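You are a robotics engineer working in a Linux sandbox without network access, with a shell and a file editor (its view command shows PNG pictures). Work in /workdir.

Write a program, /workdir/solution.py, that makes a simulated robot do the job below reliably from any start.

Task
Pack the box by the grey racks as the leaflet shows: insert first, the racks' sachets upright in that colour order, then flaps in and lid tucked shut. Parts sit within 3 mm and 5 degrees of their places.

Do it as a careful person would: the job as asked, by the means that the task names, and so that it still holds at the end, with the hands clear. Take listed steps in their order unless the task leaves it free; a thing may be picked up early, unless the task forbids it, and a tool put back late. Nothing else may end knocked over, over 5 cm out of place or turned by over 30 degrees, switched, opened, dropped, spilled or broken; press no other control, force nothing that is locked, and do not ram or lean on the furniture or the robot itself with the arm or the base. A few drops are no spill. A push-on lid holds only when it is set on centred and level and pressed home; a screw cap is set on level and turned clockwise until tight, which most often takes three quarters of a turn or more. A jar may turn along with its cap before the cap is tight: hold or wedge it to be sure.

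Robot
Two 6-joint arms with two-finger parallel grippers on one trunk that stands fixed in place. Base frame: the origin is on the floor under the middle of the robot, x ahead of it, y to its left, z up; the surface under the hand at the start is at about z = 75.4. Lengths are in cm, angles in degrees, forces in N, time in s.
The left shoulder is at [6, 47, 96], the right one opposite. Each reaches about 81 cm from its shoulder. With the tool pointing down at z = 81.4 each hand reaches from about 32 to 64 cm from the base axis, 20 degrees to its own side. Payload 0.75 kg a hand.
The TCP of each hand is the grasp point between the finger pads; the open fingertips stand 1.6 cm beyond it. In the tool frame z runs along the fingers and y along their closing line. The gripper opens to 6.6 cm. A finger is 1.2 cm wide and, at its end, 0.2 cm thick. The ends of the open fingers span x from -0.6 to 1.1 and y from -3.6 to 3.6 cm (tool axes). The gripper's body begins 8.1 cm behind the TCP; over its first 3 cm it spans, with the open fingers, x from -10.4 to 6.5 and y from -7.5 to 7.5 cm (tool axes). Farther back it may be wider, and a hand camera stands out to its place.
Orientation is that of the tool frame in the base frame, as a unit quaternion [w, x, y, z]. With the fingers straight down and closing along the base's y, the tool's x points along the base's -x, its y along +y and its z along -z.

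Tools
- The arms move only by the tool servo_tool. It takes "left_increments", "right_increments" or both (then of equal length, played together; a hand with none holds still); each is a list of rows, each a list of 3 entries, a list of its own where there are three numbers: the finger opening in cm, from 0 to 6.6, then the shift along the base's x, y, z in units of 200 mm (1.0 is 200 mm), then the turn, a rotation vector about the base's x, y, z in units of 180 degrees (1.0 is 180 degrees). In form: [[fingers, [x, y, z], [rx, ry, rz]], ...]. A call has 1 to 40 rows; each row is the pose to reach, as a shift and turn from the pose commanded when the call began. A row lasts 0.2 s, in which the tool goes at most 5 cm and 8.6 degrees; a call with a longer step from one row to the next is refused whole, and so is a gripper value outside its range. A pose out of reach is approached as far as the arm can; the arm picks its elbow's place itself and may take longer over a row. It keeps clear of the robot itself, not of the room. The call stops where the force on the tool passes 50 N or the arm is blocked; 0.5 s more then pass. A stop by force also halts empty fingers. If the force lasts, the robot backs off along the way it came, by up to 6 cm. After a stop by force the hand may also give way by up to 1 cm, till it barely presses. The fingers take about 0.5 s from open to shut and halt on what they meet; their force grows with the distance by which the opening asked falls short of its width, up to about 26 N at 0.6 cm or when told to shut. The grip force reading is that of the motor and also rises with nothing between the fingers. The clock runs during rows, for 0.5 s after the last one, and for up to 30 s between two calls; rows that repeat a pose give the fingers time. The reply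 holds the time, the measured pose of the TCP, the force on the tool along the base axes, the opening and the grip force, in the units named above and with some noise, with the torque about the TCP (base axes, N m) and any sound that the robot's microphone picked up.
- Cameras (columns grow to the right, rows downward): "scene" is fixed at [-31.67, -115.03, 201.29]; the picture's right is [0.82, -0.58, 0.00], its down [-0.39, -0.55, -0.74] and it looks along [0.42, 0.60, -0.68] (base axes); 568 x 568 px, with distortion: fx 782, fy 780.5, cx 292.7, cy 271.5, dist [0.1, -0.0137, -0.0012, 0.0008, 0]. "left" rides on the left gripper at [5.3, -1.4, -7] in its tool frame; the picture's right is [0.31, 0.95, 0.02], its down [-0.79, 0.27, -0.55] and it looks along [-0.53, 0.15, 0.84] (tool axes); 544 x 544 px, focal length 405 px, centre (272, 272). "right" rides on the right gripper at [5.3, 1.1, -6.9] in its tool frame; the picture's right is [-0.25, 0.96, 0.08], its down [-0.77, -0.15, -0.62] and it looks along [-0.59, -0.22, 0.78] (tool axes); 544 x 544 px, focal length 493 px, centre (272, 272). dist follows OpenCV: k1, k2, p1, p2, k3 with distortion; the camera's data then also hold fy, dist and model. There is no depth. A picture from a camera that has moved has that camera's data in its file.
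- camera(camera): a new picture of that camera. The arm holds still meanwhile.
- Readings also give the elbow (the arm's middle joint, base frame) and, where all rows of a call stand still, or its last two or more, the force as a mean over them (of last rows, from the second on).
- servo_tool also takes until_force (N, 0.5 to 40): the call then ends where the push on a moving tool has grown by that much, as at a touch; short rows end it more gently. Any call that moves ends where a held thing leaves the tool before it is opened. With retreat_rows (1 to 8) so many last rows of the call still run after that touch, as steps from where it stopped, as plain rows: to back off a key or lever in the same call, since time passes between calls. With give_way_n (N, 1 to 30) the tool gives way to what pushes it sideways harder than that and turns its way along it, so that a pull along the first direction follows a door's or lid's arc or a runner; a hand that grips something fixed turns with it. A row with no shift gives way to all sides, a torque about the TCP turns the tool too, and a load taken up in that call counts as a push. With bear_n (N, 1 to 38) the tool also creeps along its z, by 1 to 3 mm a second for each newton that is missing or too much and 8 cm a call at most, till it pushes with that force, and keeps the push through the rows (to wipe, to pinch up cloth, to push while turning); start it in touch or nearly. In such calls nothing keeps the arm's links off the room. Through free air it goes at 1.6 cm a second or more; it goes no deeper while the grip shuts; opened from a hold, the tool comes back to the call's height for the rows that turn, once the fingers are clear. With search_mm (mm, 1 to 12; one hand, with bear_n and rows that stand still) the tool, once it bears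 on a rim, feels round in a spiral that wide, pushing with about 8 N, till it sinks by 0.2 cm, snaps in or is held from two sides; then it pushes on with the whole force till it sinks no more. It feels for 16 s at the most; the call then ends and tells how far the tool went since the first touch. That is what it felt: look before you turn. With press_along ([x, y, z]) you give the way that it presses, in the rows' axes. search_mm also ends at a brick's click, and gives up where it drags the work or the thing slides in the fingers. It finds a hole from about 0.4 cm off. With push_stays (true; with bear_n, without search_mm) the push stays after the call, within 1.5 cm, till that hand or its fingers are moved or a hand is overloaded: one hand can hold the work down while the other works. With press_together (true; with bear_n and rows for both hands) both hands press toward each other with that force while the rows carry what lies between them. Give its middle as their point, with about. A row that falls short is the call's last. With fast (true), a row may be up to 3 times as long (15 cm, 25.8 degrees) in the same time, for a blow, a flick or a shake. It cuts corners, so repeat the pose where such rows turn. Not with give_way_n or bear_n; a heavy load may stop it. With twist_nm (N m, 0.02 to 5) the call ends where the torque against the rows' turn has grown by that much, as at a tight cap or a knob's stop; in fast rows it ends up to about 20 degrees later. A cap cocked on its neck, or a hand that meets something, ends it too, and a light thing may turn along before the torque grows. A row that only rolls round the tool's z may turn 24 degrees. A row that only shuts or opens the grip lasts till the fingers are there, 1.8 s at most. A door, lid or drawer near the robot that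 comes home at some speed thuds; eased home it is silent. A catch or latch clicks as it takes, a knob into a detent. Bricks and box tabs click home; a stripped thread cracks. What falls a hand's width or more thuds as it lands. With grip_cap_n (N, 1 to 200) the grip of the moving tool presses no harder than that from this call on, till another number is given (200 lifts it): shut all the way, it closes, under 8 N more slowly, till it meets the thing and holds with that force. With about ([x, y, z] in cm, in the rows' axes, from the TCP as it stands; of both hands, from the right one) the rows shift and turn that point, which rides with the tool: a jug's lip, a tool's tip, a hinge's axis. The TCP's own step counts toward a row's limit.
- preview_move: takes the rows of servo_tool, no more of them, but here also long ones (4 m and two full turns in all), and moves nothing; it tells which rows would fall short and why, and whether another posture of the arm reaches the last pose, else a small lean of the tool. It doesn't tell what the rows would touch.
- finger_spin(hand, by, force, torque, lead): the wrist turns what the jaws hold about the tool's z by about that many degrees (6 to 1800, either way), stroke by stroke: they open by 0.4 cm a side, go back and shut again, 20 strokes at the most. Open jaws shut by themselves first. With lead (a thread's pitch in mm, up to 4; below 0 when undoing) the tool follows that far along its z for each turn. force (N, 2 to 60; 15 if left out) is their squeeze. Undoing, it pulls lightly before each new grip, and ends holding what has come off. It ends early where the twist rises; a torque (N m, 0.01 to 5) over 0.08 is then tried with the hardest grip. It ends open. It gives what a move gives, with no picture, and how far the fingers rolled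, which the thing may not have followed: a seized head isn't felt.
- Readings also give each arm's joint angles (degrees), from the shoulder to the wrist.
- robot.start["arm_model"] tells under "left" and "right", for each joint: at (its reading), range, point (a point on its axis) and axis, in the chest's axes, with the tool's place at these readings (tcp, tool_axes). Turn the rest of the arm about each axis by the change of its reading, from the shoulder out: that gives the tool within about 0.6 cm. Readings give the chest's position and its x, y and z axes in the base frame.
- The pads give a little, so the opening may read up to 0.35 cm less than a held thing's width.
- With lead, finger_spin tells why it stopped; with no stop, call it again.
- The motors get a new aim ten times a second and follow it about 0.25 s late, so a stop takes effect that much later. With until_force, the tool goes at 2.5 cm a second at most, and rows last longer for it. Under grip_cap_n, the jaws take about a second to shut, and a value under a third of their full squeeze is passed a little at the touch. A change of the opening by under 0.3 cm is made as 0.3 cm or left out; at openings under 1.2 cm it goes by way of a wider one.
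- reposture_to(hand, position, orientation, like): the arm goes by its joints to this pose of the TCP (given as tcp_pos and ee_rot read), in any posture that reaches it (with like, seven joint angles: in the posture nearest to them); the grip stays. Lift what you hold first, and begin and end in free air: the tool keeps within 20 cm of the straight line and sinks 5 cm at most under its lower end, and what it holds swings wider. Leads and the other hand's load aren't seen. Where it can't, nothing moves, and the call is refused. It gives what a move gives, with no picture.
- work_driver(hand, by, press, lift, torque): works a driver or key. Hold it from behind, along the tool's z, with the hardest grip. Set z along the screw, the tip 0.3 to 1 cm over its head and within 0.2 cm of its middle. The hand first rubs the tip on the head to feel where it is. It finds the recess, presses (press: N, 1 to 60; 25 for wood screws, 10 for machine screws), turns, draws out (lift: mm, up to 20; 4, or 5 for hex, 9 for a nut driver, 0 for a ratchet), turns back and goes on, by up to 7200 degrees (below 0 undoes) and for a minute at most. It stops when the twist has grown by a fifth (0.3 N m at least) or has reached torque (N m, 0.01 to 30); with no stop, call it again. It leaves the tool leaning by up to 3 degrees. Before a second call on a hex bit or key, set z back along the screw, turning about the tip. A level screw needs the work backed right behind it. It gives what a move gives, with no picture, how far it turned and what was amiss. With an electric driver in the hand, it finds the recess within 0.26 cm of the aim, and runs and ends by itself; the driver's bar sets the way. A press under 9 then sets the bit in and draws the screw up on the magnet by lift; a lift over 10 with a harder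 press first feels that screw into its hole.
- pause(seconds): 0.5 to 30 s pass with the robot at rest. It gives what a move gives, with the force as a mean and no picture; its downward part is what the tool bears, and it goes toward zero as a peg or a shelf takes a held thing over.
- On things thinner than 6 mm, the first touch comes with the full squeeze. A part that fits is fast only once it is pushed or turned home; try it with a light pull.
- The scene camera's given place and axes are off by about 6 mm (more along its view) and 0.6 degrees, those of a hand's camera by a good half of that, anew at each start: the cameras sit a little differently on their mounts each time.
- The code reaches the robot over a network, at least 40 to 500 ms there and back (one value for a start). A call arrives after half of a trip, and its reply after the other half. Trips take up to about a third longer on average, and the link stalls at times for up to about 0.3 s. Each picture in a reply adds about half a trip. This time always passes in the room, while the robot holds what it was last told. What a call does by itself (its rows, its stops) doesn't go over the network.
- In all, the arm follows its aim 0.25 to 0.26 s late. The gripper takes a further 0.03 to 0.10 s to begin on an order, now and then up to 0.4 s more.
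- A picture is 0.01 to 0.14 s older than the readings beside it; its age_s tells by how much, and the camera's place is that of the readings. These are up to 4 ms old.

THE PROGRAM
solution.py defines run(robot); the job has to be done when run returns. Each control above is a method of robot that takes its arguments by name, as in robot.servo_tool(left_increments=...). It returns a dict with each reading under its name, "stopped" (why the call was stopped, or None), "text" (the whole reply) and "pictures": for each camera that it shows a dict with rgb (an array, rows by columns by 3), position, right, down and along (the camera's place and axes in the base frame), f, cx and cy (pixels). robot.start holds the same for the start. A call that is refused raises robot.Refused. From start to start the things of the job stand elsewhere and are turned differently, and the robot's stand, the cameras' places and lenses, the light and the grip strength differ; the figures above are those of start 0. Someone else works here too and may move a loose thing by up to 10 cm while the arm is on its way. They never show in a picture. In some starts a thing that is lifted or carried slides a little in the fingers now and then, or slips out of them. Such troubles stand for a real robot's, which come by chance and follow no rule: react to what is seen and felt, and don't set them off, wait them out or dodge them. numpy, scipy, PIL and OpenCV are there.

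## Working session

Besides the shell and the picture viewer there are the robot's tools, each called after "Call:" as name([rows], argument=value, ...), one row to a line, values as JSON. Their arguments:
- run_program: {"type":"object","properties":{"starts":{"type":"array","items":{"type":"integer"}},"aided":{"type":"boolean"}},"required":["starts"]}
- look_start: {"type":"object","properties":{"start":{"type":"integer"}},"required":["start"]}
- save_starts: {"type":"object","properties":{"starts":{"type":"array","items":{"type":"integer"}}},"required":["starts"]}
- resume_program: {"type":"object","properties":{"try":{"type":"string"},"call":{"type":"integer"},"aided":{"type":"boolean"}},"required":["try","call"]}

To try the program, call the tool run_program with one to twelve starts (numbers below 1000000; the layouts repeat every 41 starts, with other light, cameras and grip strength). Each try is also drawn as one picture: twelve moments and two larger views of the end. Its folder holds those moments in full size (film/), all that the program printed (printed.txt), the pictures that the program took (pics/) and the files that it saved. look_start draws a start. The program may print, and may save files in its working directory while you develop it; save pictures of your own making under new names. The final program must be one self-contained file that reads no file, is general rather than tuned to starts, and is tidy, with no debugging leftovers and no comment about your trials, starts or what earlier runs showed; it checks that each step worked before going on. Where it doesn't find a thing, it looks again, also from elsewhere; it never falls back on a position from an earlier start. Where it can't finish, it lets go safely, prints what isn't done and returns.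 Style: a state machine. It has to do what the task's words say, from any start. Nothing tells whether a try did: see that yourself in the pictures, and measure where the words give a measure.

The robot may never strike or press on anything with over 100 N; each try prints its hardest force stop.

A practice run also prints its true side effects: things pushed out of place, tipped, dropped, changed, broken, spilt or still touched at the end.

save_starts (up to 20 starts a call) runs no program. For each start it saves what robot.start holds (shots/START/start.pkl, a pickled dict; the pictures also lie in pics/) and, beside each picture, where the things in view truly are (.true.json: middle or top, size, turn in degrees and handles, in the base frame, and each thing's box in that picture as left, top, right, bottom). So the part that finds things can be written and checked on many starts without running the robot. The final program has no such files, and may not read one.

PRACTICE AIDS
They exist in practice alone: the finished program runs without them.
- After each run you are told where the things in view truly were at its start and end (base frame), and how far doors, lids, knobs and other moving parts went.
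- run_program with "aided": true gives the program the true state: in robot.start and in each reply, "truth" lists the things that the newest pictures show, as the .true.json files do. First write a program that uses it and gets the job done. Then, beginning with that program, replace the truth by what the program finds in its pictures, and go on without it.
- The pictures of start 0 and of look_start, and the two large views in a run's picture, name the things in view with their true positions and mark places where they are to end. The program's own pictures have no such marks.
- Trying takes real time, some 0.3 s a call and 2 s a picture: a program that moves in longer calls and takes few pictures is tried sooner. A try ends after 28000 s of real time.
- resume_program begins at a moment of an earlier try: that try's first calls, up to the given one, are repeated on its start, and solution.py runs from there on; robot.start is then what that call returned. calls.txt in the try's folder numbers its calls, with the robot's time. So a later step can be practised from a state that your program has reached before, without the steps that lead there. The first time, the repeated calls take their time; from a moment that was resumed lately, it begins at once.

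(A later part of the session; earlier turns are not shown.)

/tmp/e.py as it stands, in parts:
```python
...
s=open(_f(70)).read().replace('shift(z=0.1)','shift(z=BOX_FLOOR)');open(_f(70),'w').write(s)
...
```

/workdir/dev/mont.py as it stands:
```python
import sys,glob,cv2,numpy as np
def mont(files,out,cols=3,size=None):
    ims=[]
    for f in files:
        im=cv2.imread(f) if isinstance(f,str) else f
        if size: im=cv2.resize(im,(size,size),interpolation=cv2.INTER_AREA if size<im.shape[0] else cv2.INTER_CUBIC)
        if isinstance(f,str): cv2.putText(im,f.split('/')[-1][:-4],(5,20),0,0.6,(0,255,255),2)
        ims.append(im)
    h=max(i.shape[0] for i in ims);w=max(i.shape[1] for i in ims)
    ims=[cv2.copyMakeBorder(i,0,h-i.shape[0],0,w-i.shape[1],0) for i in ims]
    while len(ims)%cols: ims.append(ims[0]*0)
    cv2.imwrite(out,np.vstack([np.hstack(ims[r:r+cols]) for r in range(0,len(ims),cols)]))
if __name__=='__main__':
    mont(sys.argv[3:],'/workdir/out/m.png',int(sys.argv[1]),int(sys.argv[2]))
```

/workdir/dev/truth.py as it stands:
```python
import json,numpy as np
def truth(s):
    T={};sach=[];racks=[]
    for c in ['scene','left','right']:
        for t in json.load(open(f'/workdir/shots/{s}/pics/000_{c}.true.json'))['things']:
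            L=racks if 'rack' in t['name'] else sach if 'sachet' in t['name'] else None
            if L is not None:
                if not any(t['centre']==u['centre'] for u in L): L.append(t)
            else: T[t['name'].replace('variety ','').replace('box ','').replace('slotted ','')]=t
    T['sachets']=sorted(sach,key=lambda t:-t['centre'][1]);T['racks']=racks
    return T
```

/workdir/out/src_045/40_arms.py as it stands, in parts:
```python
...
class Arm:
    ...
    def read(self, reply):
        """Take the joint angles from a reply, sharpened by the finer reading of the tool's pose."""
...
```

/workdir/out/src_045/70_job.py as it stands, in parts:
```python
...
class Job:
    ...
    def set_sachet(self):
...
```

```bash
cd /workdir && cat src/30_vision.py; cat dev/rec.py; cat dev/n.sh
```

```text
# ---------------------------------------------------------------- pictures

class Picture:
    """A hand camera's picture, with the joint readings at which it was taken."""

    def __init__(self, raw, hand, joints):
        self.hand, self.joints = hand, joints
        self.rgb = cv2.GaussianBlur(np.asarray(raw["rgb"], np.float32), (0, 0), 0.8)
        self.log = np.log(self.rgb + 60)
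        self.focal = raw["f"]
        self.centre = np.array([raw["cx"], raw["cy"]]) - 0.5
        self.free = np.ones(self.rgb.shape[:2], np.uint8)

    def project(self, points):
        """Pixels of points that are given in the camera's axes."""
        return self.centre + self.focal * points[..., :2] / np.maximum(points[..., 2:], 0.3)

    def cover(self, points, margin=6):
        """Ignore what lies behind the convex body with these corners."""
        hull = cv2.convexHull(np.rint(self.project(points)).astype(np.int32))
        cv2.fillConvexPoly(self.free, hull, 0)
        cv2.polylines(self.free, [hull], True, 0, 2 * margin)

    def without(self, *bodies):
        picture = copy.copy(self)
        picture.free = self.free.copy()
        for points in bodies:
            picture.cover(points)
        return picture

    def at(self, image, uv):
        rows, columns = self.free.shape
        return image[np.rint(uv[..., 1]).astype(int).clip(0, rows - 1),
                     np.rint(uv[..., 0]).astype(int).clip(0, columns - 1)]

    def shows(self, uv):
        within = (uv > 3).all(-1) & (uv < np.array(self.free.shape[::-1]) - 4).all(-1)
        return within & (self.at(self.free, uv) > 0)

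    def outline(self, shape, T):
        """Which of a shape's edge points are in view, their pixels and their normals."""
        points = apply(T, shape.points)
        uv = self.project(points)
        seen = self.shows(uv) & (points[:, 2] > 1)
        seen[seen] = ~shape.hides(shape.points[seen], inv(T)[:3, 3])
        tangent = unit(self.project(apply(T, (shape.points + 0.01 * shape.along)[seen])) - uv[seen])
        return seen, uv[seen], tangent[:, ::-1] * [1, -1]

    def edges_near(self, uv, normal, reach, length, darker=False):
        """Offsets and weights of the edges that cross each normal within reach."""
        steps = np.arange(-reach - 2.0, reach + 3)
        line = uv[:, None] + normal[:, None] * steps[:, None]
        profile = 0
        for aside in np.linspace(-length, length, 5):
            grid = (line + aside * (normal[:, ::-1] * [-1, 1])[:, None]).astype(np.float32)
            profile = profile + cv2.remap(self.log, grid, None, cv2.INTER_LINEAR, borderMode=cv2.BORDER_REPLICATE) / 5
        change = profile[:, 2:] - profile[:, :-2]
        strength = norm(change) / np.sqrt(3)
        if darker:
            strength *= change.sum(-1) < 0
        before, here, after = strength[:, :-2], strength[:, 1:-1], strength[:, 2:]
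        peak = (here > before) & (here >= after) & self.shows(line[:, 2:-2])
        offset = steps[2:-2] + peak * 0.5 * (before - after) / np.minimum(before - 2 * here + after, -1e-6)
        return offset, peak * here ** 3 / (here ** 3 + 0.025 ** 3) * (1 + 4 * np.minimum(here, 0.25))

    @cached_property
    def lines(self):
        """For each of eight directions, how clearly an edge that runs that way passes near each pixel."""
        dx, dy = (cv2.Sobel(self.log, -1, *order, scale=0.25) for order in ((1, 0), (0, 1)))
        maps = []
        for angle in np.arange(8) * np.pi / 8:
            c, s = float(np.cos(angle)), float(np.sin(angle))
            end = np.rint([5 * c, 5 * s]).astype(int)
            kernel = cv2.line(np.zeros((11, 11), np.float32), (5 - end).tolist(), (5 + end).tolist(), 1)
            across = norm(cv2.filter2D(c * dy - s * dx, -1, kernel / kernel.sum()))
            along = cv2.filter2D(norm(c * dx + s * dy), -1, kernel / kernel.sum())
            clear = np.maximum(across - 1.5 * along, 0) * self.free
            near = cv2.dilate(clear / (clear + 0.03), cv2.getStructuringElement(cv2.MORPH_ELLIPSE, (9, 9)))
            maps.append(cv2.GaussianBlur(near, (0, 0), 3))
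        return np.stack(maps, -1)

    @cached_property
    def white(self):
        """The colour of the picture's lighter half."""
        pixels = self.rgb[self.free > 0][::7]
        return np.median(pixels[pixels.sum(1) >= np.median(pixels.sum(1))], axis=0)

    @cached_property
    def hsv(self):
        return cv2.cvtColor(self.rgb / self.white, cv2.COLOR_RGB2HSV)

    @cached_property
    def vivid(self):
        _, saturation, value = cv2.split(self.hsv)
        return ramp(saturation, 0.15, 0.45) * ramp(saturation * value, 0.05, 0.15) * self.free

    @cached_property
    def dark(self):
        return ramp(self.hsv[..., 2], 0.6, 0.4) * (1 - self.vivid) * self.free

    def tone(self, hue):
        """How far each pixel's colour leans toward a hue, whatever its brightness."""
        colour = cv2.cvtColor(np.float32([[[hue % 360, 1, 1]]]), cv2.COLOR_HSV2RGB)[0, 0]
        return np.log(self.rgb + 10) @ np.float32(unit(colour - colour.mean()))

    def tint(self, hue):
        return self.vivid * ramp(np.abs(wrap(self.hsv[..., 0] - hue)), *hue_tolerance(hue))


def ramp(x, zero, one):
    return np.clip((x - zero) / (one - zero), 0, 1)


def hue_tolerance(hue):
    """Red, orange and yellow lie close together; green and purple have room."""
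    return (22, 9) if abs(wrap(hue - 25)) < 50 else (45, 22)


@dataclass
class Fit:
    pose: np.ndarray      # of the shape, in the camera's axes
    change: np.ndarray    # shift and turn from the expected pose, in the shape's axes
    cov: np.ndarray
    support: float        # the share of the visible outline that lies on edges
    count: int            # the number of visible outline points


def nudged(T, change):
    return T @ pose(change[3:], change[:3])


def difference(A, B):
    """The change that nudges A into B."""
    step = inv(A) @ B
    return np.r_[step[:3, 3], turn_of(step)]


def fit_shape(picture, shape, expected, cov, widths=(8, 5, 3, 2, 1.2), start=None, darker=False):
    """Pull a shape's outline onto the picture's edges, narrowing the catch width (pixels) in steps."""
    change = np.zeros(6) if start is None else difference(expected, start)
    prior = np.linalg.inv(cov)
    for width in widths:
        seen, uv, normal = picture.outline(shape, nudged(expected, change))
        if len(uv) < 12:
            return Fit(expected, np.zeros(6), cov, 0.0, len(uv))
        offset, weight = picture.edges_near(uv, normal, int(3 * width + 2), min(3 + width, 8), darker)
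        slopes = [picture.project(apply(nudged(expected, change + d), shape.points[seen])) - uv
                  for d in 1e-3 * np.eye(6)]
        J = (np.array(slopes) * normal).sum(-1).T / 1e-3
        step = np.zeros(6)
        for _ in range(8):
            pull = weight * np.exp(-0.5 * ((offset - (J @ step)[:, None]) / width) ** 2)
            total = pull.sum(1) + 1e-9
            trust = total / (total + 0.15)
            weighted = J.T * trust / (2 * width) ** 2
            info = weighted @ J + prior
            step = np.linalg.solve(info, weighted @ ((pull * offset).sum(1) / total) - prior @ change)
        change = change + step
    return Fit(nudged(expected, change), change, np.linalg.inv(info), trust.mean(), len(uv))


def spread(*sigmas):
    return np.diag(np.square(np.array(sigmas, float)))


def camera_on_hand(picture, given, opening):
    """The camera's true pose in tool axes, from where the fingers show in its picture, or None."""
    shape = finger_shape(opening)
    seen, _, normal = picture.outline(shape, inv(given))
    offsets = np.array(list(itertools.product(np.arange(-1.35, 1.4, 0.15), repeat=3)))
    uv = picture.project(apply(inv(given), shape.points[seen] + offsets[:, None]))
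    grey = picture.log.mean(2)
    contrast = picture.at(grey, uv - 5 * normal) - picture.at(grey, uv + 5 * normal)
    start = inv(given) @ shift(*offsets[contrast.clip(-0.3, 0.3).mean(1).argmax()])
    about_camera = np.array([difference(inv(given), inv(moved(given, d[:3], d[3:]))) for d in 0.01 * np.eye(6)]).T
    cov = about_camera @ spread(30, 30, 38, 22, 22, 22) @ about_camera.T
    fit = fit_shape(picture, shape, inv(given), cov, (5, 3, 2, 1, 1), start, darker=True)
    return inv(fit.pose) if fit.support > 0.7 else None


def scan(score, T, spans, step, turn_step):
    """Score all poses on a grid round T. Gives their changes from T and their scores, the best first."""
    ticks = [np.linspace(-span, span, 2 * int(np.ceil(span / size)) + 1)
             for span, size in zip(spans, [step] * 3 + [turn_step] * 3)]
    shifts, turns = (np.array(list(itertools.product(*part))) for part in (ticks[:3], ticks[3:]))
    offsets = (shifts @ T[:3, :3].T)[:, None]
    scores = np.array([score(T @ pose(turn), offsets) for turn in turns])
    turn, place = np.unravel_index(np.argsort(-scores, axis=None)[:3000], scores.shape)
    return np.hstack([shifts[place], turns[turn]]), scores[turn, place]


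def line_score(picture, shape, unseen):
    """A score for scan: how well a shape's edges lie on the picture's lines."""
    def score(T, offsets):
        chosen = np.flatnonzero(~shape.hides(shape.points, inv(T)[:3, 3]))
        chosen = chosen[::1 + len(chosen) // 90]
        points = apply(T, shape.points[chosen]) + offsets
        uv = picture.project(points)
        run = picture.project(points + 0.1 * shape.along[chosen] @ T[:3, :3].T) - uv
        direction = np.rint(np.arctan2(run[..., 1], run[..., 0]) * 8 / np.pi).astype(int) % 8
        found = np.take_along_axis(picture.at(picture.lines, uv), direction[..., None], -1)[..., 0]
        return np.where(picture.shows(uv), found, unseen).mean(1)
    return score


def search_shape(picture, shape, T, spans, past=None, tries=12):
    """The best fit of a shape anywhere within the spans round T, and how good it is."""
    there = line_score(picture, shape, 0.25)
    beyond = line_score(picture, past, 0.3) if past else lambda T, offsets: np.zeros(len(offsets))
    changes, _ = scan(lambda *where: there(*where) - 0.3 * beyond(*where), T, spans, 0.8, 6)
    found = []
    while len(changes) and len(found) < tries:
        fit = fit_shape(picture, shape, nudged(T, changes[0]), spread(1, 1, 1.2, 3, 3, 4), (6, 4, 3, 2, 1.2))
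        in_view = fit.count / np.sum(~shape.hides(shape.points, inv(fit.pose)[:3, 3]))
        found.append((fit.support - 0.25 * (1 - in_view) - 0.15 * beyond(fit.pose, np.zeros((1, 1, 3)))[0], fit))
        apart = changes - changes[0]
        changes = changes[(norm(apart[:, :3]) > 0.9 + 0.15 * len(found)) | (np.abs(wrap(apart[:, 5])) > 15)]
    quality, fit = max(found, key=lambda item: item[0])
    return fit, quality


def edge_support(picture, shape, T, width=2.0):
    """The share of a shape's visible outline that lies on edges, as it stands."""
    _, uv, normal = picture.outline(shape, T)
    if len(uv) < 8:
        return 0.0
    offset, weight = picture.edges_near(uv, normal, int(3 * width), 6)
    total = (weight * np.exp(-0.5 * (offset / width) ** 2)).max(1)
    return np.mean(total / (total + 0.5))


def patch_score(picture, probes):
    """A score for scan: the weighted means of images at sets of points."""
    def score(T, offsets):
        total = 0
        for image, points, weight in probes:
            uv = picture.project(apply(T, points) + offsets)
            total = total + weight * (picture.at(image, uv) * picture.shows(uv)).mean(1)
        return total
    return score


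def lattice(xs, ys, zs):
    return np.array(list(itertools.product(*map(np.atleast_1d, (xs, ys, zs)))), float)


def search_rack(picture, T, spans, slots=range(5)):
    """A rack: coloured sachets in these slots between dark blocks, on a light table."""
    tops = lattice(np.linspace(-3, 3, 4), RACK_PITCH * (2 - np.array(slots)), 6.4)
    body = np.vstack([lattice([-2, 0, 2], RACK_PITCH * np.arange(-1.5, 2), 2.9), lattice(-3.3, np.arange(-7, 8, 2), 0.5)])
    around = np.vstack([lattice(-5.2, np.arange(-7, 8, 2), 0), lattice([-3, 0, 3], [-9.3, 9.3], 0),
                        lattice(8, RACK_PITCH * np.arange(-1.5, 2), 0)])
    score = patch_score(picture, [(cv2.dilate(picture.vivid, np.ones((5, 5))), tops, 0.4), (picture.dark, body, 0.3),
                                  (ramp(picture.hsv[..., 2], 0.4, 0.6) * (1 - picture.vivid), around, 0.3)])
    changes, scores = scan(score, T, spans, 0.6, 5)
    return nudged(T, changes[0]), scores[0]


def search_sachet(picture, hue, T, spans, depth=3.2):
    """A sachet's pose near T and how clear it is, from its coloured border down to this depth."""
    sides = [(lattice(np.linspace(-4.4, 4.4, 23), 0, 0), (1, 0, 0), (0, 0, 1))]
    sides += [(lattice(end * SACHET_X, 0, -np.arange(0.3, depth, 0.3)), (0, 0, 1), (end, 0, 0)) for end in (1, -1)]
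    if depth >= SACHET_FACE:
        sides.append((lattice(np.linspace(-4.4, 4.4, 23), 0, -SACHET_FACE), (1, 0, 0), (0, 0, -1)))
    tint, spans = picture.tint(hue), np.array(spans, float)
    for step, turn_step, margin in ((0.3, 4, 0.3), (0.08, 1, 0.14)):
        inner, outer = [], []
        for points, along, out in sides:
            across = unit(np.cross(along, points - inv(T)[:3, 3]))
            across *= np.sign(across @ out)[:, None]
            inner.append(points - margin * np.array(out))
            outer.append(points + margin * (np.array(out) + across * (1 - across @ out)[:, None]))
        image = cv2.GaussianBlur(tint, (0, 0), 0.3 * margin * picture.focal / norm(T[:3, 3]))
        score = patch_score(picture, [(image, np.vstack(inner), 1), (image, np.vstack(outer), -0.8)])
        changes, scores = scan(score, T, spans, step, turn_step)
        T, spans = nudged(T, changes[0]), np.minimum(spans, [0.32] * 3 + [3] * 3)
    return T, scores[0]


def fit_sachet(picture, hue, expected, cov, start, depth=SACHET_HEIGHT):
    """Fit a sachet's outline to those edges alone at which its colour ends."""
    toned = copy.copy(picture)
    toned.log = np.dstack([picture.tone(hue) * (-0.3 if inv(start)[1, 3] > 0 else 0.3)] * 3)
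    return fit_shape(toned, sachet_shape(depth), expected, cov, (12, 8, 5, 3, 2.5), start, darker=True)


def top_edge(picture, hue, T):
    """How far to the side of T a sachet's top edge lies, seen edge-on from above, and how clear it is."""
    image = cv2.GaussianBlur(picture.tint(hue), (0, 0), 0.05 * picture.focal / norm(T[:3, 3]))
    xs = np.linspace(-3.6, 4.2, 40)
    score = patch_score(picture, [(image, lattice(xs, [-0.06, 0.06], -0.2), 1), (image, lattice(xs, [-0.3, 0.3], -0.2), -0.7)])
    changes, scores = scan(score, T, (0, 0.8, 0, 0, 0, 3), 0.02, 1)
    return changes[0][1], scores[0]


def side_edges(picture, hue, T):
    """How far along its length from T a sachet lies, by the upper part of its two ends, and how clear that is."""
    image = picture.tone(hue)
    inner, outer = (lattice(np.outer([1, -1], SACHET_X + side * np.array([0.05, 0.1, 0.15])).ravel(), 0,
                            np.linspace(-1, -0.25, 10)) for side in (-1, 1))
    changes, scores = scan(patch_score(picture, [(image, inner, 1), (image, outer, -1)]), T, (0.55, 0, 0, 0, 0, 0), 0.02, 1)
    return changes[0][0], scores[0]


def hue_at(picture, points):
    """The mean hue of the coloured ones among these points (camera axes), and how coloured they are."""
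    uv = picture.project(points)
    hue, saturation, value = picture.at(picture.hsv, uv).T
    mean = np.mean(picture.shows(uv) * saturation ** 3 * np.minimum(value, 0.5) * np.exp(1j * np.radians(hue)))
    return np.degrees(np.angle(mean)), abs(mean)


def name_colours(hues, each):
    """Share the colours out among these hues, so many of each."""
    names = list(HUES) * each
    cost = np.square(wrap(np.array(hues)[:, None] - [HUES[name] for name in names]))
    return [names[i] for i in linear_sum_assignment(cost)[1]]


def icon_hue(picture, points):
    """The hue of a small coloured mark that lies among these points (camera axes) on a pale ground."""
    pixels = picture.at(picture.rgb, picture.project(points)) / picture.white
    chroma = np.log(pixels + 0.1) - np.log(pixels + 0.1).mean(1, keepdims=True)
    mark = pixels[np.argsort(norm(chroma - np.median(chroma, axis=0)))[-len(points) // 25:]].mean(0)
    return cv2.cvtColor(mark[None, None], cv2.COLOR_RGB2HSV)[0, 0, 0]


# ---- development recorder
import pickle as _pickle, traceback as _tb, time as _time
class _Rec:
    def __init__(s, robot):
        s._r = robot; s.start = robot.start; s.Refused = robot.Refused; s.log = [('start', {}, robot.start)]; s.lines = []; s.t = 0
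    def __getattr__(s, name):
        def call(**kw):
            try: r = getattr(s._r, name)(**kw)
            except s.Refused as e:
                s.log.append((name, kw, {'refused': str(e)})); note('REFUSED', e); raise
            s.log.append((name, kw, r)); s.t = r.get('time_s', s.t)
            if r.get('stopped'): note('STOPPED', r['stopped'])
            odd = [l for l in r.get('text', '').split('\n') if not l.startswith(('left_', 'right_', 'time_s', 'chest', 'taken', 'left joints', 'right joints', 'truth'))]
            if odd: note('TEXT', *odd)
            return r
        return call
_REC = None
def note(*a):
    with np.printoptions(precision=2, suppress=True, linewidth=200):
        _REC.lines.append('[%d %.0fs] ' % (len(_REC.log) - 1, _REC.t) + ' '.join('%.2f' % x if isinstance(x, float) else str(x) for x in a))
def true_things(name, r=None):
    r = r or next(r for _, _, r in _REC.log[::-1] if r.get('truth'))
    return [t for t in r.get('truth', []) if t['name'].endswith(name)]
_measure = World.measure
def _m(self, name, picture, *a, **k):
    f = _measure(self, name, picture, *a, **k)
    note('  measure', name, picture.hand, *((float(f.support), f.count, f.change) if f else ('FAIL',)), '->', self.x[self.part[name]], 'z', float(self.table), 'k %.3f' % self.scale)
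    if f: mark(picture, f.pose, a[0])
    return f
World.measure = _m
import io as _io, base64 as _b64, zlib as _zl
_c = [[x, 0, z] for x, z in ((-SACHET_X, 0), (SACHET_X, 0), (SACHET_X, -5.9), (-SACHET_X, -5.9))]
_SACH = Shape([[_c[i], _c[(i + 1) % 4]] for i in range(4)], step=.3)
def mark(picture, T, shape=_SACH):
    r = next(r for _, k, r in _REC.log[::-1] if k.get('camera') == picture.hand)
    r.setdefault('marks', []).append(picture.outline(shape, T)[1])
def compare(job, name, T):
    rs = [r for _, _, r in _REC.log[::-1] if r.get('truth')]
    if not rs: return
    b = next(t for r in rs for t in true_things('variety box', r)); k = b['size'][0] / 14
    B = pose((0, 0, b['yaw'] + 90), b['centre']) @ shift(z=-3.3 * k)
    mine = apply(inv(job.scene.box), T[:3, 3]); c = [apply(inv(B), t['centre']) for t in true_things(name, rs[0])]
    note('  CMP', name, 'mine', mine, 'true-mine', min(c, key=lambda c: norm(c - mine)) - mine if c else None)
def _last(name):
    return next((t for _, _, r in _REC.log[::-1] if r.get('truth') for t in true_things(name, r)), None)
def _true_box():
    b = _last('variety box')
    if b: k = b['size'][0] / 14; return pose((0, 0, b['yaw'] + 90), b['centre']) @ shift(z=-3.3 * k), k, b
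def _true_sachets():
    B, k, b = _true_box(); out = {}; iy = apply(inv(B), _last('insert')['centre'])[1]
    for t in true_things('sachet'):
        c = apply(inv(B), t['corners']); m = apply(inv(B), t['centre']); i = int(round(4.5 - m[1] / RIB_PITCH / k))
        if 0 <= i < 10 and abs(m[0]) < 2 and m[2] >= out.get(i, [0] * 3)[2]:
            out[i] = m[0], m[1] - iy - (4.5 - i) * RIB_PITCH * k, m[2], np.degrees(np.arctan(np.linalg.lstsq(np.c_[c[:, [2, 0]], np.ones(4)], c[:, 1], rcond=None)[0][0])) if np.abs(c[:, 2] - m[2]).min() > 2.3 else np.nan
    return out
def sachets(job):
    if _true_box(): note('  SACHETS', ' '.join('%d(%.2f %.2f %.0f)' % (i, s[0], s[1], s[3]) for i, s in sorted(_true_sachets().items())), 'ins', apply(inv(_true_box()[0]), _last('insert')['centre']))
def trace(job, tag):
    if not _true_box(): return
    b = _true_box()[2]; s = job.sachet; T = _true_sachets()
    if job.grip is not None: job._g = job.grip
    note('  TRACE', tag, 'ctl', difference(job.seat(s), job.world.hand(job.hand) @ job._g)[:3], 'roll %.0f' % np.degrees(job.world.hand(job.hand)[2, 1]), 'true', np.array(T.get(s.slot, ())), 'prev', np.array(T.get(s.slot - 1, [0] * 4))[[1, 3]], b['centre'], b['yaw'], b['tilt'])
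def hang(job):
    if not _true_box(): return
    B, k, _ = _true_box(); M = inv(job.scene.box) @ job.held()
    a = min((apply(inv(B @ M), t['corners'] + [t['centre']]) for t in true_things('sachet')), key=lambda a: norm(a[4] + [0, 0, 3]))
    note('  HANG', a[4] + [0, 0, 2.95 * k], 'bot', a[a[:, 2] < -4.4, 1], 'top', a[a[:, 2] > -1.4, 1])
_TOP = Shape([[_c[0], _c[1]]], step=1.2)
def top_note(job, s, *q):
    t = _true_sachets().get(s.slot, [np.nan] * 4) if _true_box() else [np.nan] * 4
    note('  TOP', s.slot, np.array(s.offset), 'q', np.array(q), 'true', np.array(t), 'ins', job.scene.insert_in_box[:2, 3])
def tell(job, hand):
    if not _true_box(): return
    B, k, b = _true_box(); w = job.rig.arms[hand].width / 2; now = lambda n: (_last(n) or {}).get('now')
    note('  TELL', hand[0], apply(inv(B) @ job.world.hand(hand), [.76, -SIDE[hand] * w, 1.6]) / k, 'lid', now('lid'), 'b', 100 - now('tuck flap'), 'flaps', now('left dust flap'), now('right dust flap'), b['centre'], b['yaw'], b['tilt'], _REC.log[-1][2].get('heard') or '')
def _safe(f):
    def g(*a, **k):
        try: f(*a, **k)
        except Exception as e: _REC.lines.append('[0 0s] DEVERR %s %r' % (f.__name__, e))
    return g
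for _n in 'note mark compare sachets trace hang top_note tell'.split(): globals()[_n] = _safe(globals()[_n])
class _P(_pickle.Pickler):
    def persistent_id(s, o):
        if o is _REC: return '_REC'
        if isinstance(o, type) and globals().get(o.__name__) is o and o is not Rotation: return o.__name__
class _U(_pickle.Unpickler):
    def persistent_load(s, n): return globals()[n]
_SNAPS = {}
def snapshot(job, state):
    f = _io.BytesIO(); _P(f).dump(job); _SNAPS[len(_REC.log) - 1] = (state, f.getvalue())
    if state != 'next_step': note('==', state, *([job.sachet.slot, job.sachet.hand] if job.sachet else []))
_RESUME = None
def _resume(robot):
    job = _U(_io.BytesIO(_zl.decompress(_b64.b64decode(_RESUME[1])))).load(); job.run(_RESUME[0])
_run = _resume if _RESUME else run
def run(robot):
    global _REC
    _REC = _Rec(robot); t0 = _time.time(); c0 = _time.process_time()
    try: _run(_REC)
    except BaseException:
        note(_tb.format_exc()); print(_tb.format_exc()[-300:])
    finally:
        note('real', _time.time() - t0, 'cpu', _time.process_time() - c0)
        if not getattr(robot, 'replay', False) is True:
            _pickle.dump(_REC.log, open('log.pkl', 'wb')); _pickle.dump(_SNAPS, open('snaps.pkl', 'wb')); open('notes.txt', 'w').write('\n'.join(_REC.lines) + '\n')
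#!/bin/bash
# n.sh RUN PATTERN [FROM TO]
awk -v a=${3:-0} -v b=${4:-99999} '{n=substr($1,2)+0; if(n>=a&&n<=b)print}' /workdir/runs/$1/notes.txt | grep -E "$2" | sed -E 's/^\[([0-9]+) [0-9]+s\]/\1/; s/  */ /g; s/\[ /[/g; s/ \]/]/g; s/(^|[^0-9])0\./\1./g' | cut -c1-${W:-170}
```

```bash
cd /workdir && for s in 4 14 18 26 34 36 7 8; do echo "--- $s"; W=150 dev/n.sh 045_start$s "TROUBLE|STOPPED|TEXT|TIGHT" | head -12; done
```

```text
--- 4
374 TROUBLE a place is out of the left hand's reach
471 TEXT heard: thud
481 TEXT heard: thud
487 TEXT heard: thud
495 TEXT heard: thud
502 TEXT heard: thud, thud
--- 14
38 TROUBLE the right hand finds no way
46 TROUBLE the right hand finds no way
54 TROUBLE the right hand finds no way
62 TROUBLE the right hand finds no way
--- 18
427 TEXT heard: thud
485 TIGHT travel right 5.56
505 STOPPED stopped in row 5 (right hand): the held thing left the tool; the commanded pose is now the measured one
505 TEXT stopped in row 5 (right hand): the held thing left the tool; the commanded pose is now the measured one
--- 26
35 TROUBLE the leaflet can't be read
72 TROUBLE the leaflet can't be read
107 TROUBLE the leaflet can't be read
--- 34
426 TEXT heard: thud
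448 TEXT heard: thud, thud
454 TEXT heard: thud
--- 36
39 TROUBLE the right rack doesn't show five sachets
270 TROUBLE a green sachet isn't where it was
300 TROUBLE a green sachet isn't where it was
315 TROUBLE a green sachet isn't where it was
--- 7
355 TROUBLE a place is out of the left hand's reach
360 TROUBLE the right hand has no room for a view
365 TROUBLE the right hand has no room for a view
--- 8
422 TEXT heard: thud
440 TEXT heard: thud
471 TEXT heard: thud
498 TROUBLE a place is out of the left hand's reach
514 TROUBLE the box can't be seen
529 TROUBLE the box can't be seen
544 TROUBLE the box can't be seen
```

```bash
cd /workdir && W=175 dev/n.sh 045_start4 "==|HANG|held|TRACE|TOP|ribs|plan|pitch|CMP|insert in" 0 175
```

```text
0 == survey
44 == place_box
44 plan left [47. .] -.00
59 == take_insert
67 width 5.46 5.44 pitch 25
68 == set_insert
73 held left .84 [-.05 .03 -.03 .18 -.45 -.08]
74 held right .86 [-.02 -.01 -.02 .13 .04 -.02]
74 CMP insert mine [-.31 -.16 10.41] true-mine [.01 .06 -.01]
76 held left .84 [.02 . .02 -.2 -.06 -.02]
77 held right .87 [-.01 -.02 -.06 .08 .29 -.]
77 CMP insert mine [.11 .18 8.81] true-mine [-.01 .02 -.01]
87 == check_insert
89 insert in box .81 [.11 -.1 .02 . -.58 -.03]
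89 CMP insert mine [.09 -.1 1.52] true-mine [-.09 -.1 -.02]
89 == take_sachet 0 left
97 pitch 20 width .21
99 == set_sachet 0 left
104 held .60 .78 [.26 -.06 -.17 3.18 .47 5.99]
104 HANG [-.01 -.06 .26] bot [-.26 -.13] top [.02 -.26]
106 held .85 .79 [-.07 -.02 .08 .55 .01 .48]
106 HANG [.06 -.06 .2] bot [-.26 -.21] top [.08 -.27]
109 HANG [.02 -.07 .15] bot [-.17] top [-.33 .14]
110 held .80 .76 [-.01 -.01 .01 -.03 .37 -.17]
110 HANG [.05 -.05 .14] bot [-.15] top [-.3 .14]
111 TRACE low ctl [.05 -.28 .93] roll -1 true [.1 -.04 4.21 nan] prev [0 0] [47.6, .6, 77.8] -90.00 0
112 TRACE open ctl [.01 -.25 .82] roll -1 true [.3 -.04 3.21 -7.5] prev [0 0] [47.6, .6, 77.8] -90.00 0
115 TRACE off ctl [.1 -.39 6.57] roll -2 true [.3 -.04 3.21 -7.01] prev [0 0] [47.6, .6, 77.8] -90.00 0
115 == check_sachets 0 left
119 ribs .83 385 [-.15 -.03 . . -.01 -.18]
119 TOP 0 [.2 -.36] q [.54 .27] true [.3 -.04 3.21 -7.01] ins [-.04 -.13]
119 == take_sachet 1 right
128 pitch 45 width .18
130 == set_sachet 1 right
135 held .35 .74 [.19 -.02 -.14 1.86 -.37 7.95]
135 HANG [-.22 .25 .16] bot [.44 .45] top [.34 .05]
137 held .58 .77 [-.14 .06 .03 -.45 .33 -.48]
137 HANG [-.07 .21 .14] bot [.38 .47] top [.24 .02]
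140 HANG [-.07 .08 .12] bot [.49 .36] top [.19 .01]
141 held .50 .65 [-.11 .02 -.11 -.3 -4.23 -.01]
141 HANG [-.15 .08 .23] bot [.5 .37] top [.17 -.01]
149 TRACE low ctl [.27 -.2 .8] roll 1 true [.1 -.11 4.71 nan] prev [.16 7.5] [47.6, .8, 77.8] -90.00 0
150 TRACE open ctl [.28 -.22 .8] roll 2 true [.3 -.51 4.71 nan] prev [.16 5.51] [47.6, .9, 77.8] -90.00 0
153 TRACE off ctl [.51 .12 7.55] roll 2 true [] prev [.16 5.01] [47.6, .9, 77.8] -90.00 0
153 == check_sachets 1 right
157 ribs .68 243 [.09 .15 .01 -.03 -.02 .23]
157 TOP 0 [.33 .24] q [.62 .38] true [.3 .16 3.21 5.01] ins [.06 .03]
157 TOP 1 [-.06 -.12] q [.42 .17] true [nan nan nan nan] ins [.06 .03]
157 == take_sachet 2 left
166 pitch 20 width .21
168 == set_sachet 2 left
173 held .58 .80 [.2 -.09 -.15 4.54 -.11 6.19]
173 HANG [.02 -.04 .16] bot [-.31 -.13] top [.05 -.19]
175 held .84 .82 [-.03 -. .03 .22 .23 .26]
175 HANG [.05 -.06 .14] bot [-.31 -.18] top [.07 -.11]
```

```bash
cd /workdir && cat dev/show.py dev/crop.py dev/lib.py && python3 dev/show.py 045_start4 3 500 134 135 137 141 155 157
```

```text
# show.py run cols size call... : hand pictures of the given calls, turned upright
import sys,pickle,glob,cv2,numpy as np
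sys.path.insert(0,'/workdir/dev')
from mont import mont
d=sorted(glob.glob('/workdir/runs/'+sys.argv[1]+'*'))[0]
L=pickle.load(open(d+'/log.pkl','rb'));ims=[]
for c in sys.argv[4:]:
    c=int(c)
    while not L[c][2].get('pictures'): c+=1
    for n,p in L[c][2]['pictures'].items():
        im=np.ascontiguousarray(np.asarray(p['rgb'],np.uint8)[...,::-1])
        for j,m in enumerate(L[c][2].get('marks',[])):
            for u in m: cv2.circle(im,tuple(np.rint(u*8).astype(int).tolist()),7,[(0,255,0),(255,255,0),(255,0,255)][j%3],-1,cv2.LINE_AA,3)
        if n!='scene': im=np.ascontiguousarray(im[::-1,::-1])
        cv2.putText(im,f'{c} {n}',(5,25),0,0.8,(0,255,255),2);ims.append(im)
mont(ims,'/workdir/out/m.png',int(sys.argv[2]),int(sys.argv[3]))
# crop.py cols size run:call[:markindex]... : zoom on marks
import sys,pickle,glob,cv2,numpy as np
sys.path.insert(0,'/workdir/dev')
from mont import mont
ims=[];C={}
for a in sys.argv[3:]:
    run,c,*j=a.split(':');c=int(c);j=int(j[0]) if j else -1
    if run not in C: C[run]=pickle.load(open(sorted(glob.glob('/workdir/runs/'+run))[0]+'/log.pkl','rb'))
    r=C[run][c][2];p=list(r['pictures'].values())[0];m=r['marks'][j];S=int(sys.argv[2])
    mid=(m.min(0)+m.max(0))/2;z=S/(np.ptp(m,axis=0).max()*1.35);A=np.array([[-z,0,S/2+z*mid[0]],[0,-z,S/2+z*mid[1]]])
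    im=cv2.warpAffine(np.ascontiguousarray(np.asarray(p['rgb'],np.uint8)[...,::-1]),A,(S,S),flags=cv2.INTER_CUBIC)
    im=(255*(im/np.percentile(im,99.5)).clip(0,1)**.8).astype(np.uint8)
    for u in m: cv2.circle(im,tuple(np.rint(A@[*u,1]*8).astype(int).tolist()),8,(255,255,0),-1,cv2.LINE_AA,3)
    cv2.putText(im,a,(5,18),0,0.5,(0,255,255),1);ims.append(im)
mont(ims,'/workdir/out/m.png',int(sys.argv[1]),int(sys.argv[2]))
import glob,pickle,sys
sys.path.insert(0,'/workdir/dev')
for _f in sorted(glob.glob('/workdir/src/*.py')): exec(compile(open(_f).read(),_f,'exec'))
from truth import truth
from mont import mont
np.set_printoptions(precision=2,suppress=True,linewidth=200)
def start(s): return pickle.load(open(f'/workdir/shots/{s}/start.pkl','rb'))
def log(run): return pickle.load(open(sorted(glob.glob('/workdir/runs/'+run))[0]+'/log.pkl','rb'))
class _Fake:
    def __init__(s,L): s.start=L[0][2];s.Refused=RuntimeError
    def camera(s,camera): return s.reply
def survey(s):
    """rig, {(hand,tag):picture}, truth"""
    L=log(f'011_start{s}');f=_Fake(L);rig=Rig(f);P={}
    for n,k,r in L[1:]:
        if n=='servo_tool':
            for a in rig.arms.values(): a.read(r)
        elif 'tag' in r: f.reply=r;P[k['camera'],r['tag']]=rig.look(k['camera'])
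    al=[t for _,_,r in L for t in r.get('truth',[])]
    get=lambda n:sorted({tuple(np.round(np.array(t['centre'])/2)):t for t in al[::-1] if t['name'].endswith(n)}.values(),key=lambda t:-t['centre'][1])
    b=get('variety box')[0];k=b['size'][0]/14;z=b['foot_top_z'][0]
    ps=lambda t,p=180:pose((0,0,wrap(t['yaw']+90,p)),t['centre'][:2]+[z])
    T={'k':k,'z':z,'box':ps(b,360),'insert':ps(get('insert')[0]),'left rack':ps(get('rack')[0]),'right rack':ps(get('rack')[-1]),'sachets':get('sachet'),'leaflet':(get('leaflet')+[None])[0]}
    return rig,P,T
SURVEYED=[0,3,4,12,14,15,26,28,29,36]
def bgr(p): return np.ascontiguousarray(p.rgb.clip(0,255).astype(np.uint8)[...,::-1])
def draw(p,shape=None,T=None,im=None,col=(0,255,0),z=1):
    if im is None: im=cv2.resize(bgr(p),None,fx=z,fy=z,interpolation=cv2.INTER_CUBIC)
    z=im.shape[0]/544
    if shape is not None:
        for u in p.outline(shape,T)[1]: cv2.circle(im,tuple(np.rint(((u+.5)*z-.5)*8).astype(int).tolist()),8,col,-1,cv2.LINE_AA,3)
    return im
def up(im,text=''):
    im=np.ascontiguousarray(im[::-1,::-1]);cv2.putText(im,str(text),(5,25),0,.8,(0,255,255),2);return im
NAME={'orange':'orange','lemon':'yellow','apple':'green','berry':'red','grape':'purple'}
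_c=[[x,0,z] for x,z in((-SACHET_X,0),(SACHET_X,0),(SACHET_X,-5.9),(-SACHET_X,-5.9))];SACH=Shape([[_c[i],_c[(i+1)%4]] for i in range(4)],step=.3)
```

View /workdir/out/m.png

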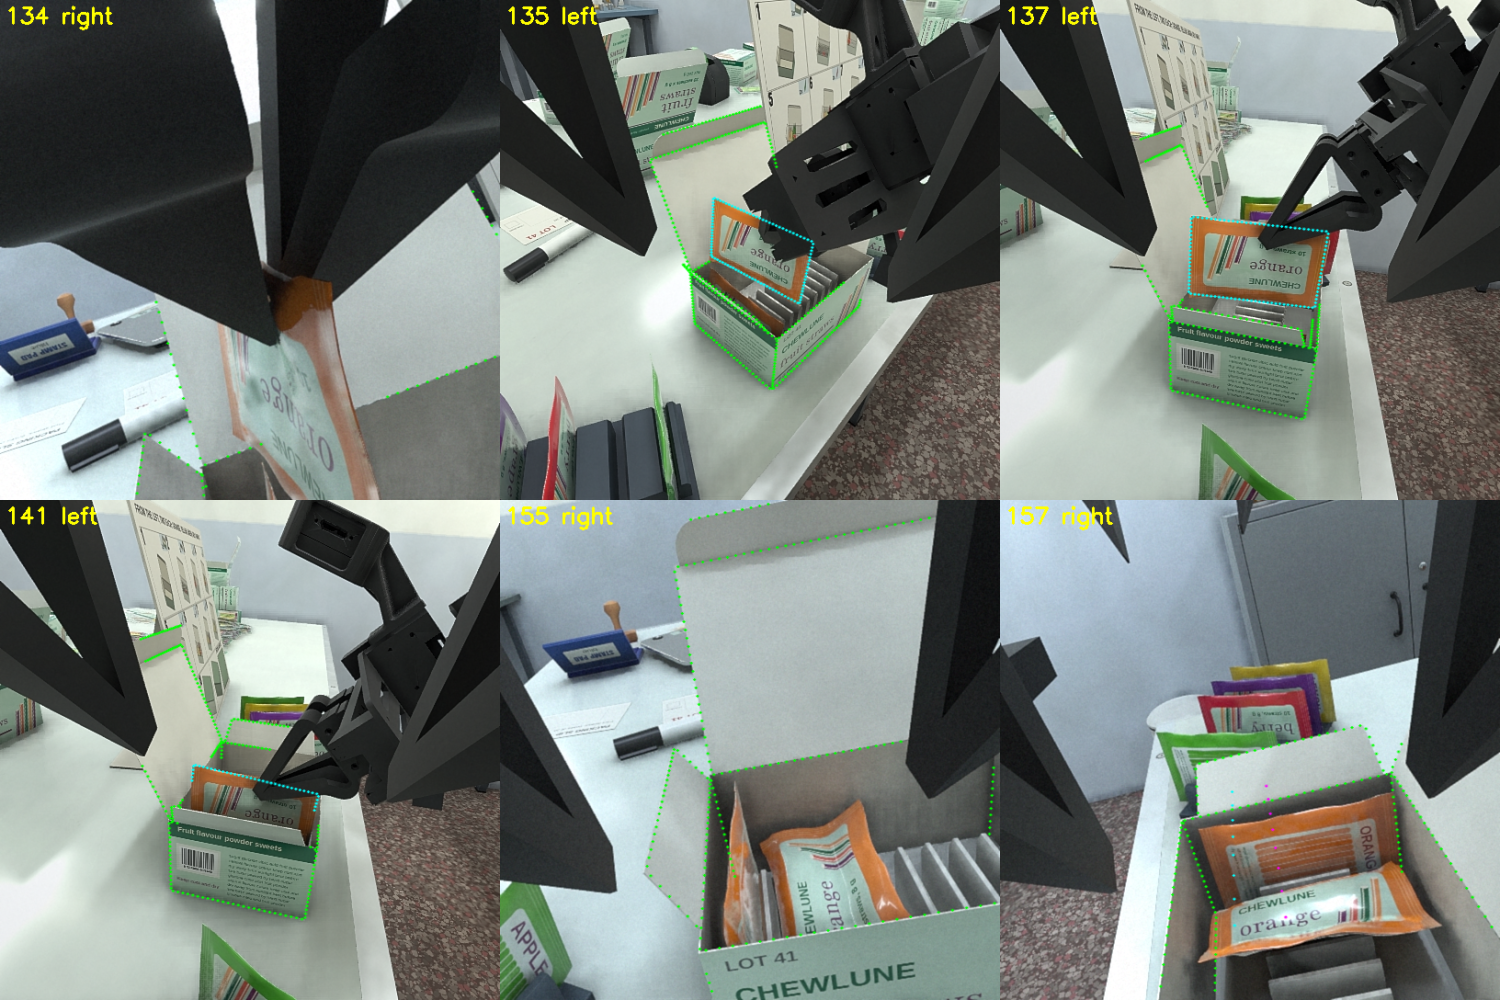

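```bash
cd /workdir && cat > dev/an14.py <<'E'
import re,glob,sys,numpy as np
def arr(s): return np.array([float(x) for x in s.split()])
for d in sorted(glob.glob('runs/'+sys.argv[1])):
    t=open(d+'/notes.txt').read()
    for b in t.split('== take_sachet')[1:]:
        h=re.findall(r'HANG \[(.*?)\] bot \[(.*?)\] top \[(.*?)\]',b); p=re.search(r'pitch (\d+)',b)
        lo=re.search(r'TRACE low ctl \[(.*?)\].*true \[(.*?)\] prev',b); off=re.search(r'TRACE off.*true \[(.*?)\] prev',b)
        if len(h)<4 or not lo: continue
        own=re.search(r'== set_sachet.*?measure box \w+ (FAIL|\S+ \d+)',b,re.S)
        c,bo,to=map(arr,h[1]);c3,bo3,to3=map(arr,h[3]);o=arr(off[1])
        ok=len(o)==4 and o[2]<3.55
        print(d[14:],b[1:4],p[1],own[1],'c %.2f b %.2f | c %.2f b %.2f'%(c[1],bo.mean(),c3[1],bo3.mean()), 'ok' if ok else 'BAD', o[[0,1,3]] if len(o) else '')
E
python3 dev/an14.py "045*" 2>/dev/null
```

```text
18 0 l 20 0.91 85 c -0.01 b -0.12 | c 0.05 b -0.03 ok [-0.3  -0.06 -7.  ]
18 1 r 40 0.89 147 c 0.06 b 0.27 | c 0.16 b 0.26 ok [-0.4  -0.05 -7.  ]
18 2 l 20 0.91 127 c -0.08 b -0.20 | c -0.01 b -0.21 ok [ 0.1  -0.03   nan]
18 3 l 20 0.91 129 c -0.09 b -0.39 | c -0.06 b -0.39 ok [-0.1  -0.02   nan]
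18 4 r 25 0.89 249 c 0.02 b 0.14 | c 0.08 b 0.21 ok [ 0.   -0.21 -9.05]
18 5 r 20 0.90 185 c 0.06 b 0.21 | c 0.05 b 0.24 ok [-0.1  -0.09 -5.01]
18 6 l 25 0.89 143 c -0.08 b -0.24 | c -0.07 b -0.25 ok [ 0.   -0.18 -7.5 ]
18 7 r 20 0.91 67 c 0.04 b 0.17 | c 0.04 b 0.15 ok [-0.1  -0.07 -4.52]
18 8 l 35 0.91 105 c -0.15 b -0.25 | c -0.07 b -0.50 ok [-0.1  -0.05   nan]
18 9 r 20 0.87 56 c 0.05 b 0.09 | c 0.12 b 0.24 ok [-0.3   0.06  7.  ]
34 0 r 40 0.87 157 c 0.08 b 0.27 | c 0.09 b 0.29 ok [-0.39 -0.05 -4.54]
34 1 r 35 0.86 248 c 0.13 b 0.35 | c 0.08 b 0.35 ok [-0.07 -0.09 -4.99]
34 2 l 20 0.87 122 c -0.06 b -0.07 | c -0.12 b -0.30 ok [-0.15 -0.17 -7.02]
34 3 l 20 0.88 148 c -0.05 b -0.12 | c -0.08 b -0.24 ok [-0.04 -0.14 -8.04]
34 4 l 25 0.87 114 c -0.10 b -0.73 | c -0.14 b -0.55 ok [ 0.06 -0.1  -8.05]
34 5 r 20 0.85 248 c 0.03 b -0.06 | c 0.01 b 0.09 ok [ 0.07 -0.07 -6.52]
34 6 l 30 0.91 90 c -0.03 b 0.07 | c -0.02 b -0.06 ok [-0.02 -0.15 -7.97]
34 7 r 20 0.87 126 c 0.07 b -0.10 | c 0.04 b 0.12 ok [-0.11 -0.13 -4.54]
34 8 l 40 0.92 68 c -0.21 b -0.66 | c -0.22 b -0.70 ok [-0.11 -0.11 -5.04]
34 9 r 20 0.91 50 c -0.04 b -0.02 | c 0.02 b -0.12 ok [-0.22  0.01  7.07]
36 0 r 45 0.91 37 c 0.17 b 0.59 | c 0.20 b 0.57 ok [-0.1  -0.17 -7.13]
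36 1 r 40 0.92 46 c 0.13 b 0.47 | c 0.20 b 0.48 ok [ 0.1  -0.16 -6.18]
36 2 l 20 0.89 376 c -0.05 b -0.03 | c -0.07 b 0.06 ok [ 0.2  -0.16 -7.6 ]
36 3 l 25 0.89 325 c 0.15 b 0.58 | c 0.14 b 0.62 ok [ 0.1  -0.06 -5.71]
4 0 l 20 0.91 439 c -0.06 b -0.23 | c -0.05 b -0.15 ok [ 0.3  -0.04 -7.01]
4 1 r 45 0.90 59 c 0.21 b 0.42 | c 0.08 b 0.43 BAD 
4 2 l 20 0.87 477 c -0.06 b -0.24 | c -0.06 b -0.33 BAD 
4 3 r 40 0.90 77 c 0.13 b 0.45 | c 0.15 b 0.67 BAD [-0.1  -0.55   nan]
4 4 l 25 0.86 403 c -0.06 b -0.16 | c -0.39 b -1.25 BAD 
4 5 r 30 0.87 139 c 0.09 b 0.28 | c 0.12 b 0.42 BAD 
4 6 l 35 0.81 278 c -0.03 b -0.14 | c -0.09 b -0.07 BAD [-0.4   0.65   nan]
4 7 r 20 0.89 70 c 0.08 b 0.24 | c 0.06 b 0.18 BAD [-0.25  0.27   nan]
4 8 l 40 0.90 187 c -0.15 b -0.52 | c -0.10 b -0.31 BAD [ 0.02 -0.19   nan]
4 9 r 25 0.90 41 c 0.07 b 0.31 | c 0.09 b 0.17 ok [-0.2  -0.05   nan]
7 0 l 20 0.89 92 c -0.07 b -0.03 | c -0.05 b -0.04 ok [-0.   -0.13 -7.14]
7 1 r 25 0.90 365 c 0.12 b 0.47 | c 0.12 b 0.47 ok [-0.18 -0.03   nan]
7 2 l 20 0.89 137 c -0.05 b -0.03 | c -0.03 b nan ok [ 0.05 -0.13 -8.06]
7 3 r 20 0.90 328 c 0.00 b 0.34 | c 0.04 b 0.29 ok [-0.13 -0.04 -4.76]
7 4 l 20 0.89 171 c 0.03 b -0.02 | c -0.05 b -0.09 ok [-0.01 -0.05 -7.13]
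7 5 r 20 0.89 198 c 0.06 b 0.42 | c 0.04 b 0.35 ok [ 0.02 -0.15 -7.6 ]
7 6 l 20 0.88 210 c 0.01 b 0.35 | c -0.62 b -1.35 BAD 
7 7 r 20 0.90 91 c 0.11 b 0.42 | c -0.03 b 0.02 ok [ 0.05  0.24 11.03]
8 0 l 20 0.91 106 c 0.07 b 0.15 | c 0.08 b 0.07 ok [-0.1  -0.18 -6.67]
8 1 l 20 0.91 120 c 0.10 b 0.12 | c 0.05 b 0.08 ok [-0.01 -0.09 -6.67]
8 2 l 20 0.91 172 c 0.08 b 0.18 | c 0.04 b 0.20 ok [ 0.18 -0.09 -5.69]
8 3 r 25 0.88 310 c 0.15 b 0.52 | c 0.15 b 0.50 ok [-0.13 -0.13 -5.7 ]
8 4 l 20 0.89 249 c 0.23 b 0.52 | c 0.19 b 0.53 ok [ 0.06 -0.04   nan]
8 5 r 20 0.85 246 c 0.16 b 0.49 | c 0.14 b 0.48 ok [-0.04 -0.16 -6.64]
8 6 l 25 0.90 203 c 0.04 b 0.31 | c -0.38 b -0.86 BAD 
8 7 r 20 0.87 122 c 0.10 b 0.44 | c -0.10 b nan BAD [-0.08  0.     nan]
8 8 r 20 0.86 57 c 0.09 b 0.36 | c 0.15 b 0.38 ok [-0.08 -0.12 -6.18]
8 9 r 20 0.92 51 c 0.15 b 0.43 | c 0.06 b 0.42 ok [-0.2   0.06   nan]
```

```bash
cd /workdir && for s in 7 8; do a=$(grep "== set_sachet 6" runs/045_start$s/notes.txt | head -1 | sed -E 's/^\[([0-9]+).*/\1/'); W=150 dev/n.sh 045_start$s "HANG|held|TRACE low|settle" $a $((a+16)); done
```

```text
288 held .54 .65 [-.65 -.46 .41 24.1 2.35 1.5]
288 HANG [.98 . -.39] bot [.42 .35] top [.32 .3]
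290 held .73 .74 [.8 -.05 -.05 .72 -2.06 -.33]
290 HANG [.06 .01 -.34] bot [.36 .35] top [.33 .38]
293 settle l 0 [-.01 .09 -.08]
293 HANG [.06 -.62 -.37] bot [-1.41 -1.18] top [.44 .67]
294 held .74 .79 [-.02 . -.2 .02 -.14 -.06]
294 HANG [.08 -.62 -.17] bot [-1.42 -1.28] top [.43 .57]
295 settle l 0 [-.1 -.06 .1]
295 TRACE low ctl [-.1 -.31 .97] roll -22 true [] prev [-.05 -6.66] [36.6, -.1, 78.6] -91.00 0
292 held .60 .68 [-.71 -.34 .03 17.56 4.89 4.9]
292 HANG [1.11 .06 -.15] bot [.12 .63] top [.57 .05]
294 held .73 .81 [.86 -. .04 .92 -3.75 -.75]
294 HANG [.05 .04 -.05] bot [.21 .41] top [.54 .15]
297 settle l 0 [-.12 .07 -.18]
297 HANG [-. -.36 -.05] bot [-.7 -.98] top [.37 .65]
298 held .73 .74 [-.03 -. -.07 .18 .06 -.2]
298 HANG [-.06 -.38 -.08] bot [-.74 -.98] top [.38 .62]
299 settle l 0 [.08 -.03 .19]
300 settle l 1 [.12 .18 .04]
301 settle l 2 [.02 -.02 -.04]
301 TRACE low ctl [.02 -.27 .73] roll -17 true [] prev [-.06 -3.84] [41.6, -.2, 78.6] -94.00 0
```

```bash
cd /workdir && python3 dev/show.py 045_start7 3 500 287 288 290 && cp out/m.png out/m1.png && python3 dev/show.py 045_start8 3 500 291 292 294 && python3 -c "
import cv2,numpy as np
cv2.imwrite('out/m.png',np.vstack([cv2.imread('out/m1.png'),cv2.imread('out/m.png')]))"; W=150 dev/n.sh 045_start7 "sight|settle|pitch" 272 287;  W=150 dev/n.sh 045_start8 "sight|settle|pitch" 276 291
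```

```text
275 sight .82 [-.08 -.08 . -. . .]
277 sight .40 [-. -. . -. . -.]
280 settle l 0 [-.02 -.04 .04]
281 pitch 20 width .10
279 sight .82 [. .08 . -. . .]
281 sight .41 [. . -. -. -. .]
284 settle l 0 [-.05 -.07 -.04]
285 pitch 25 width .17
```

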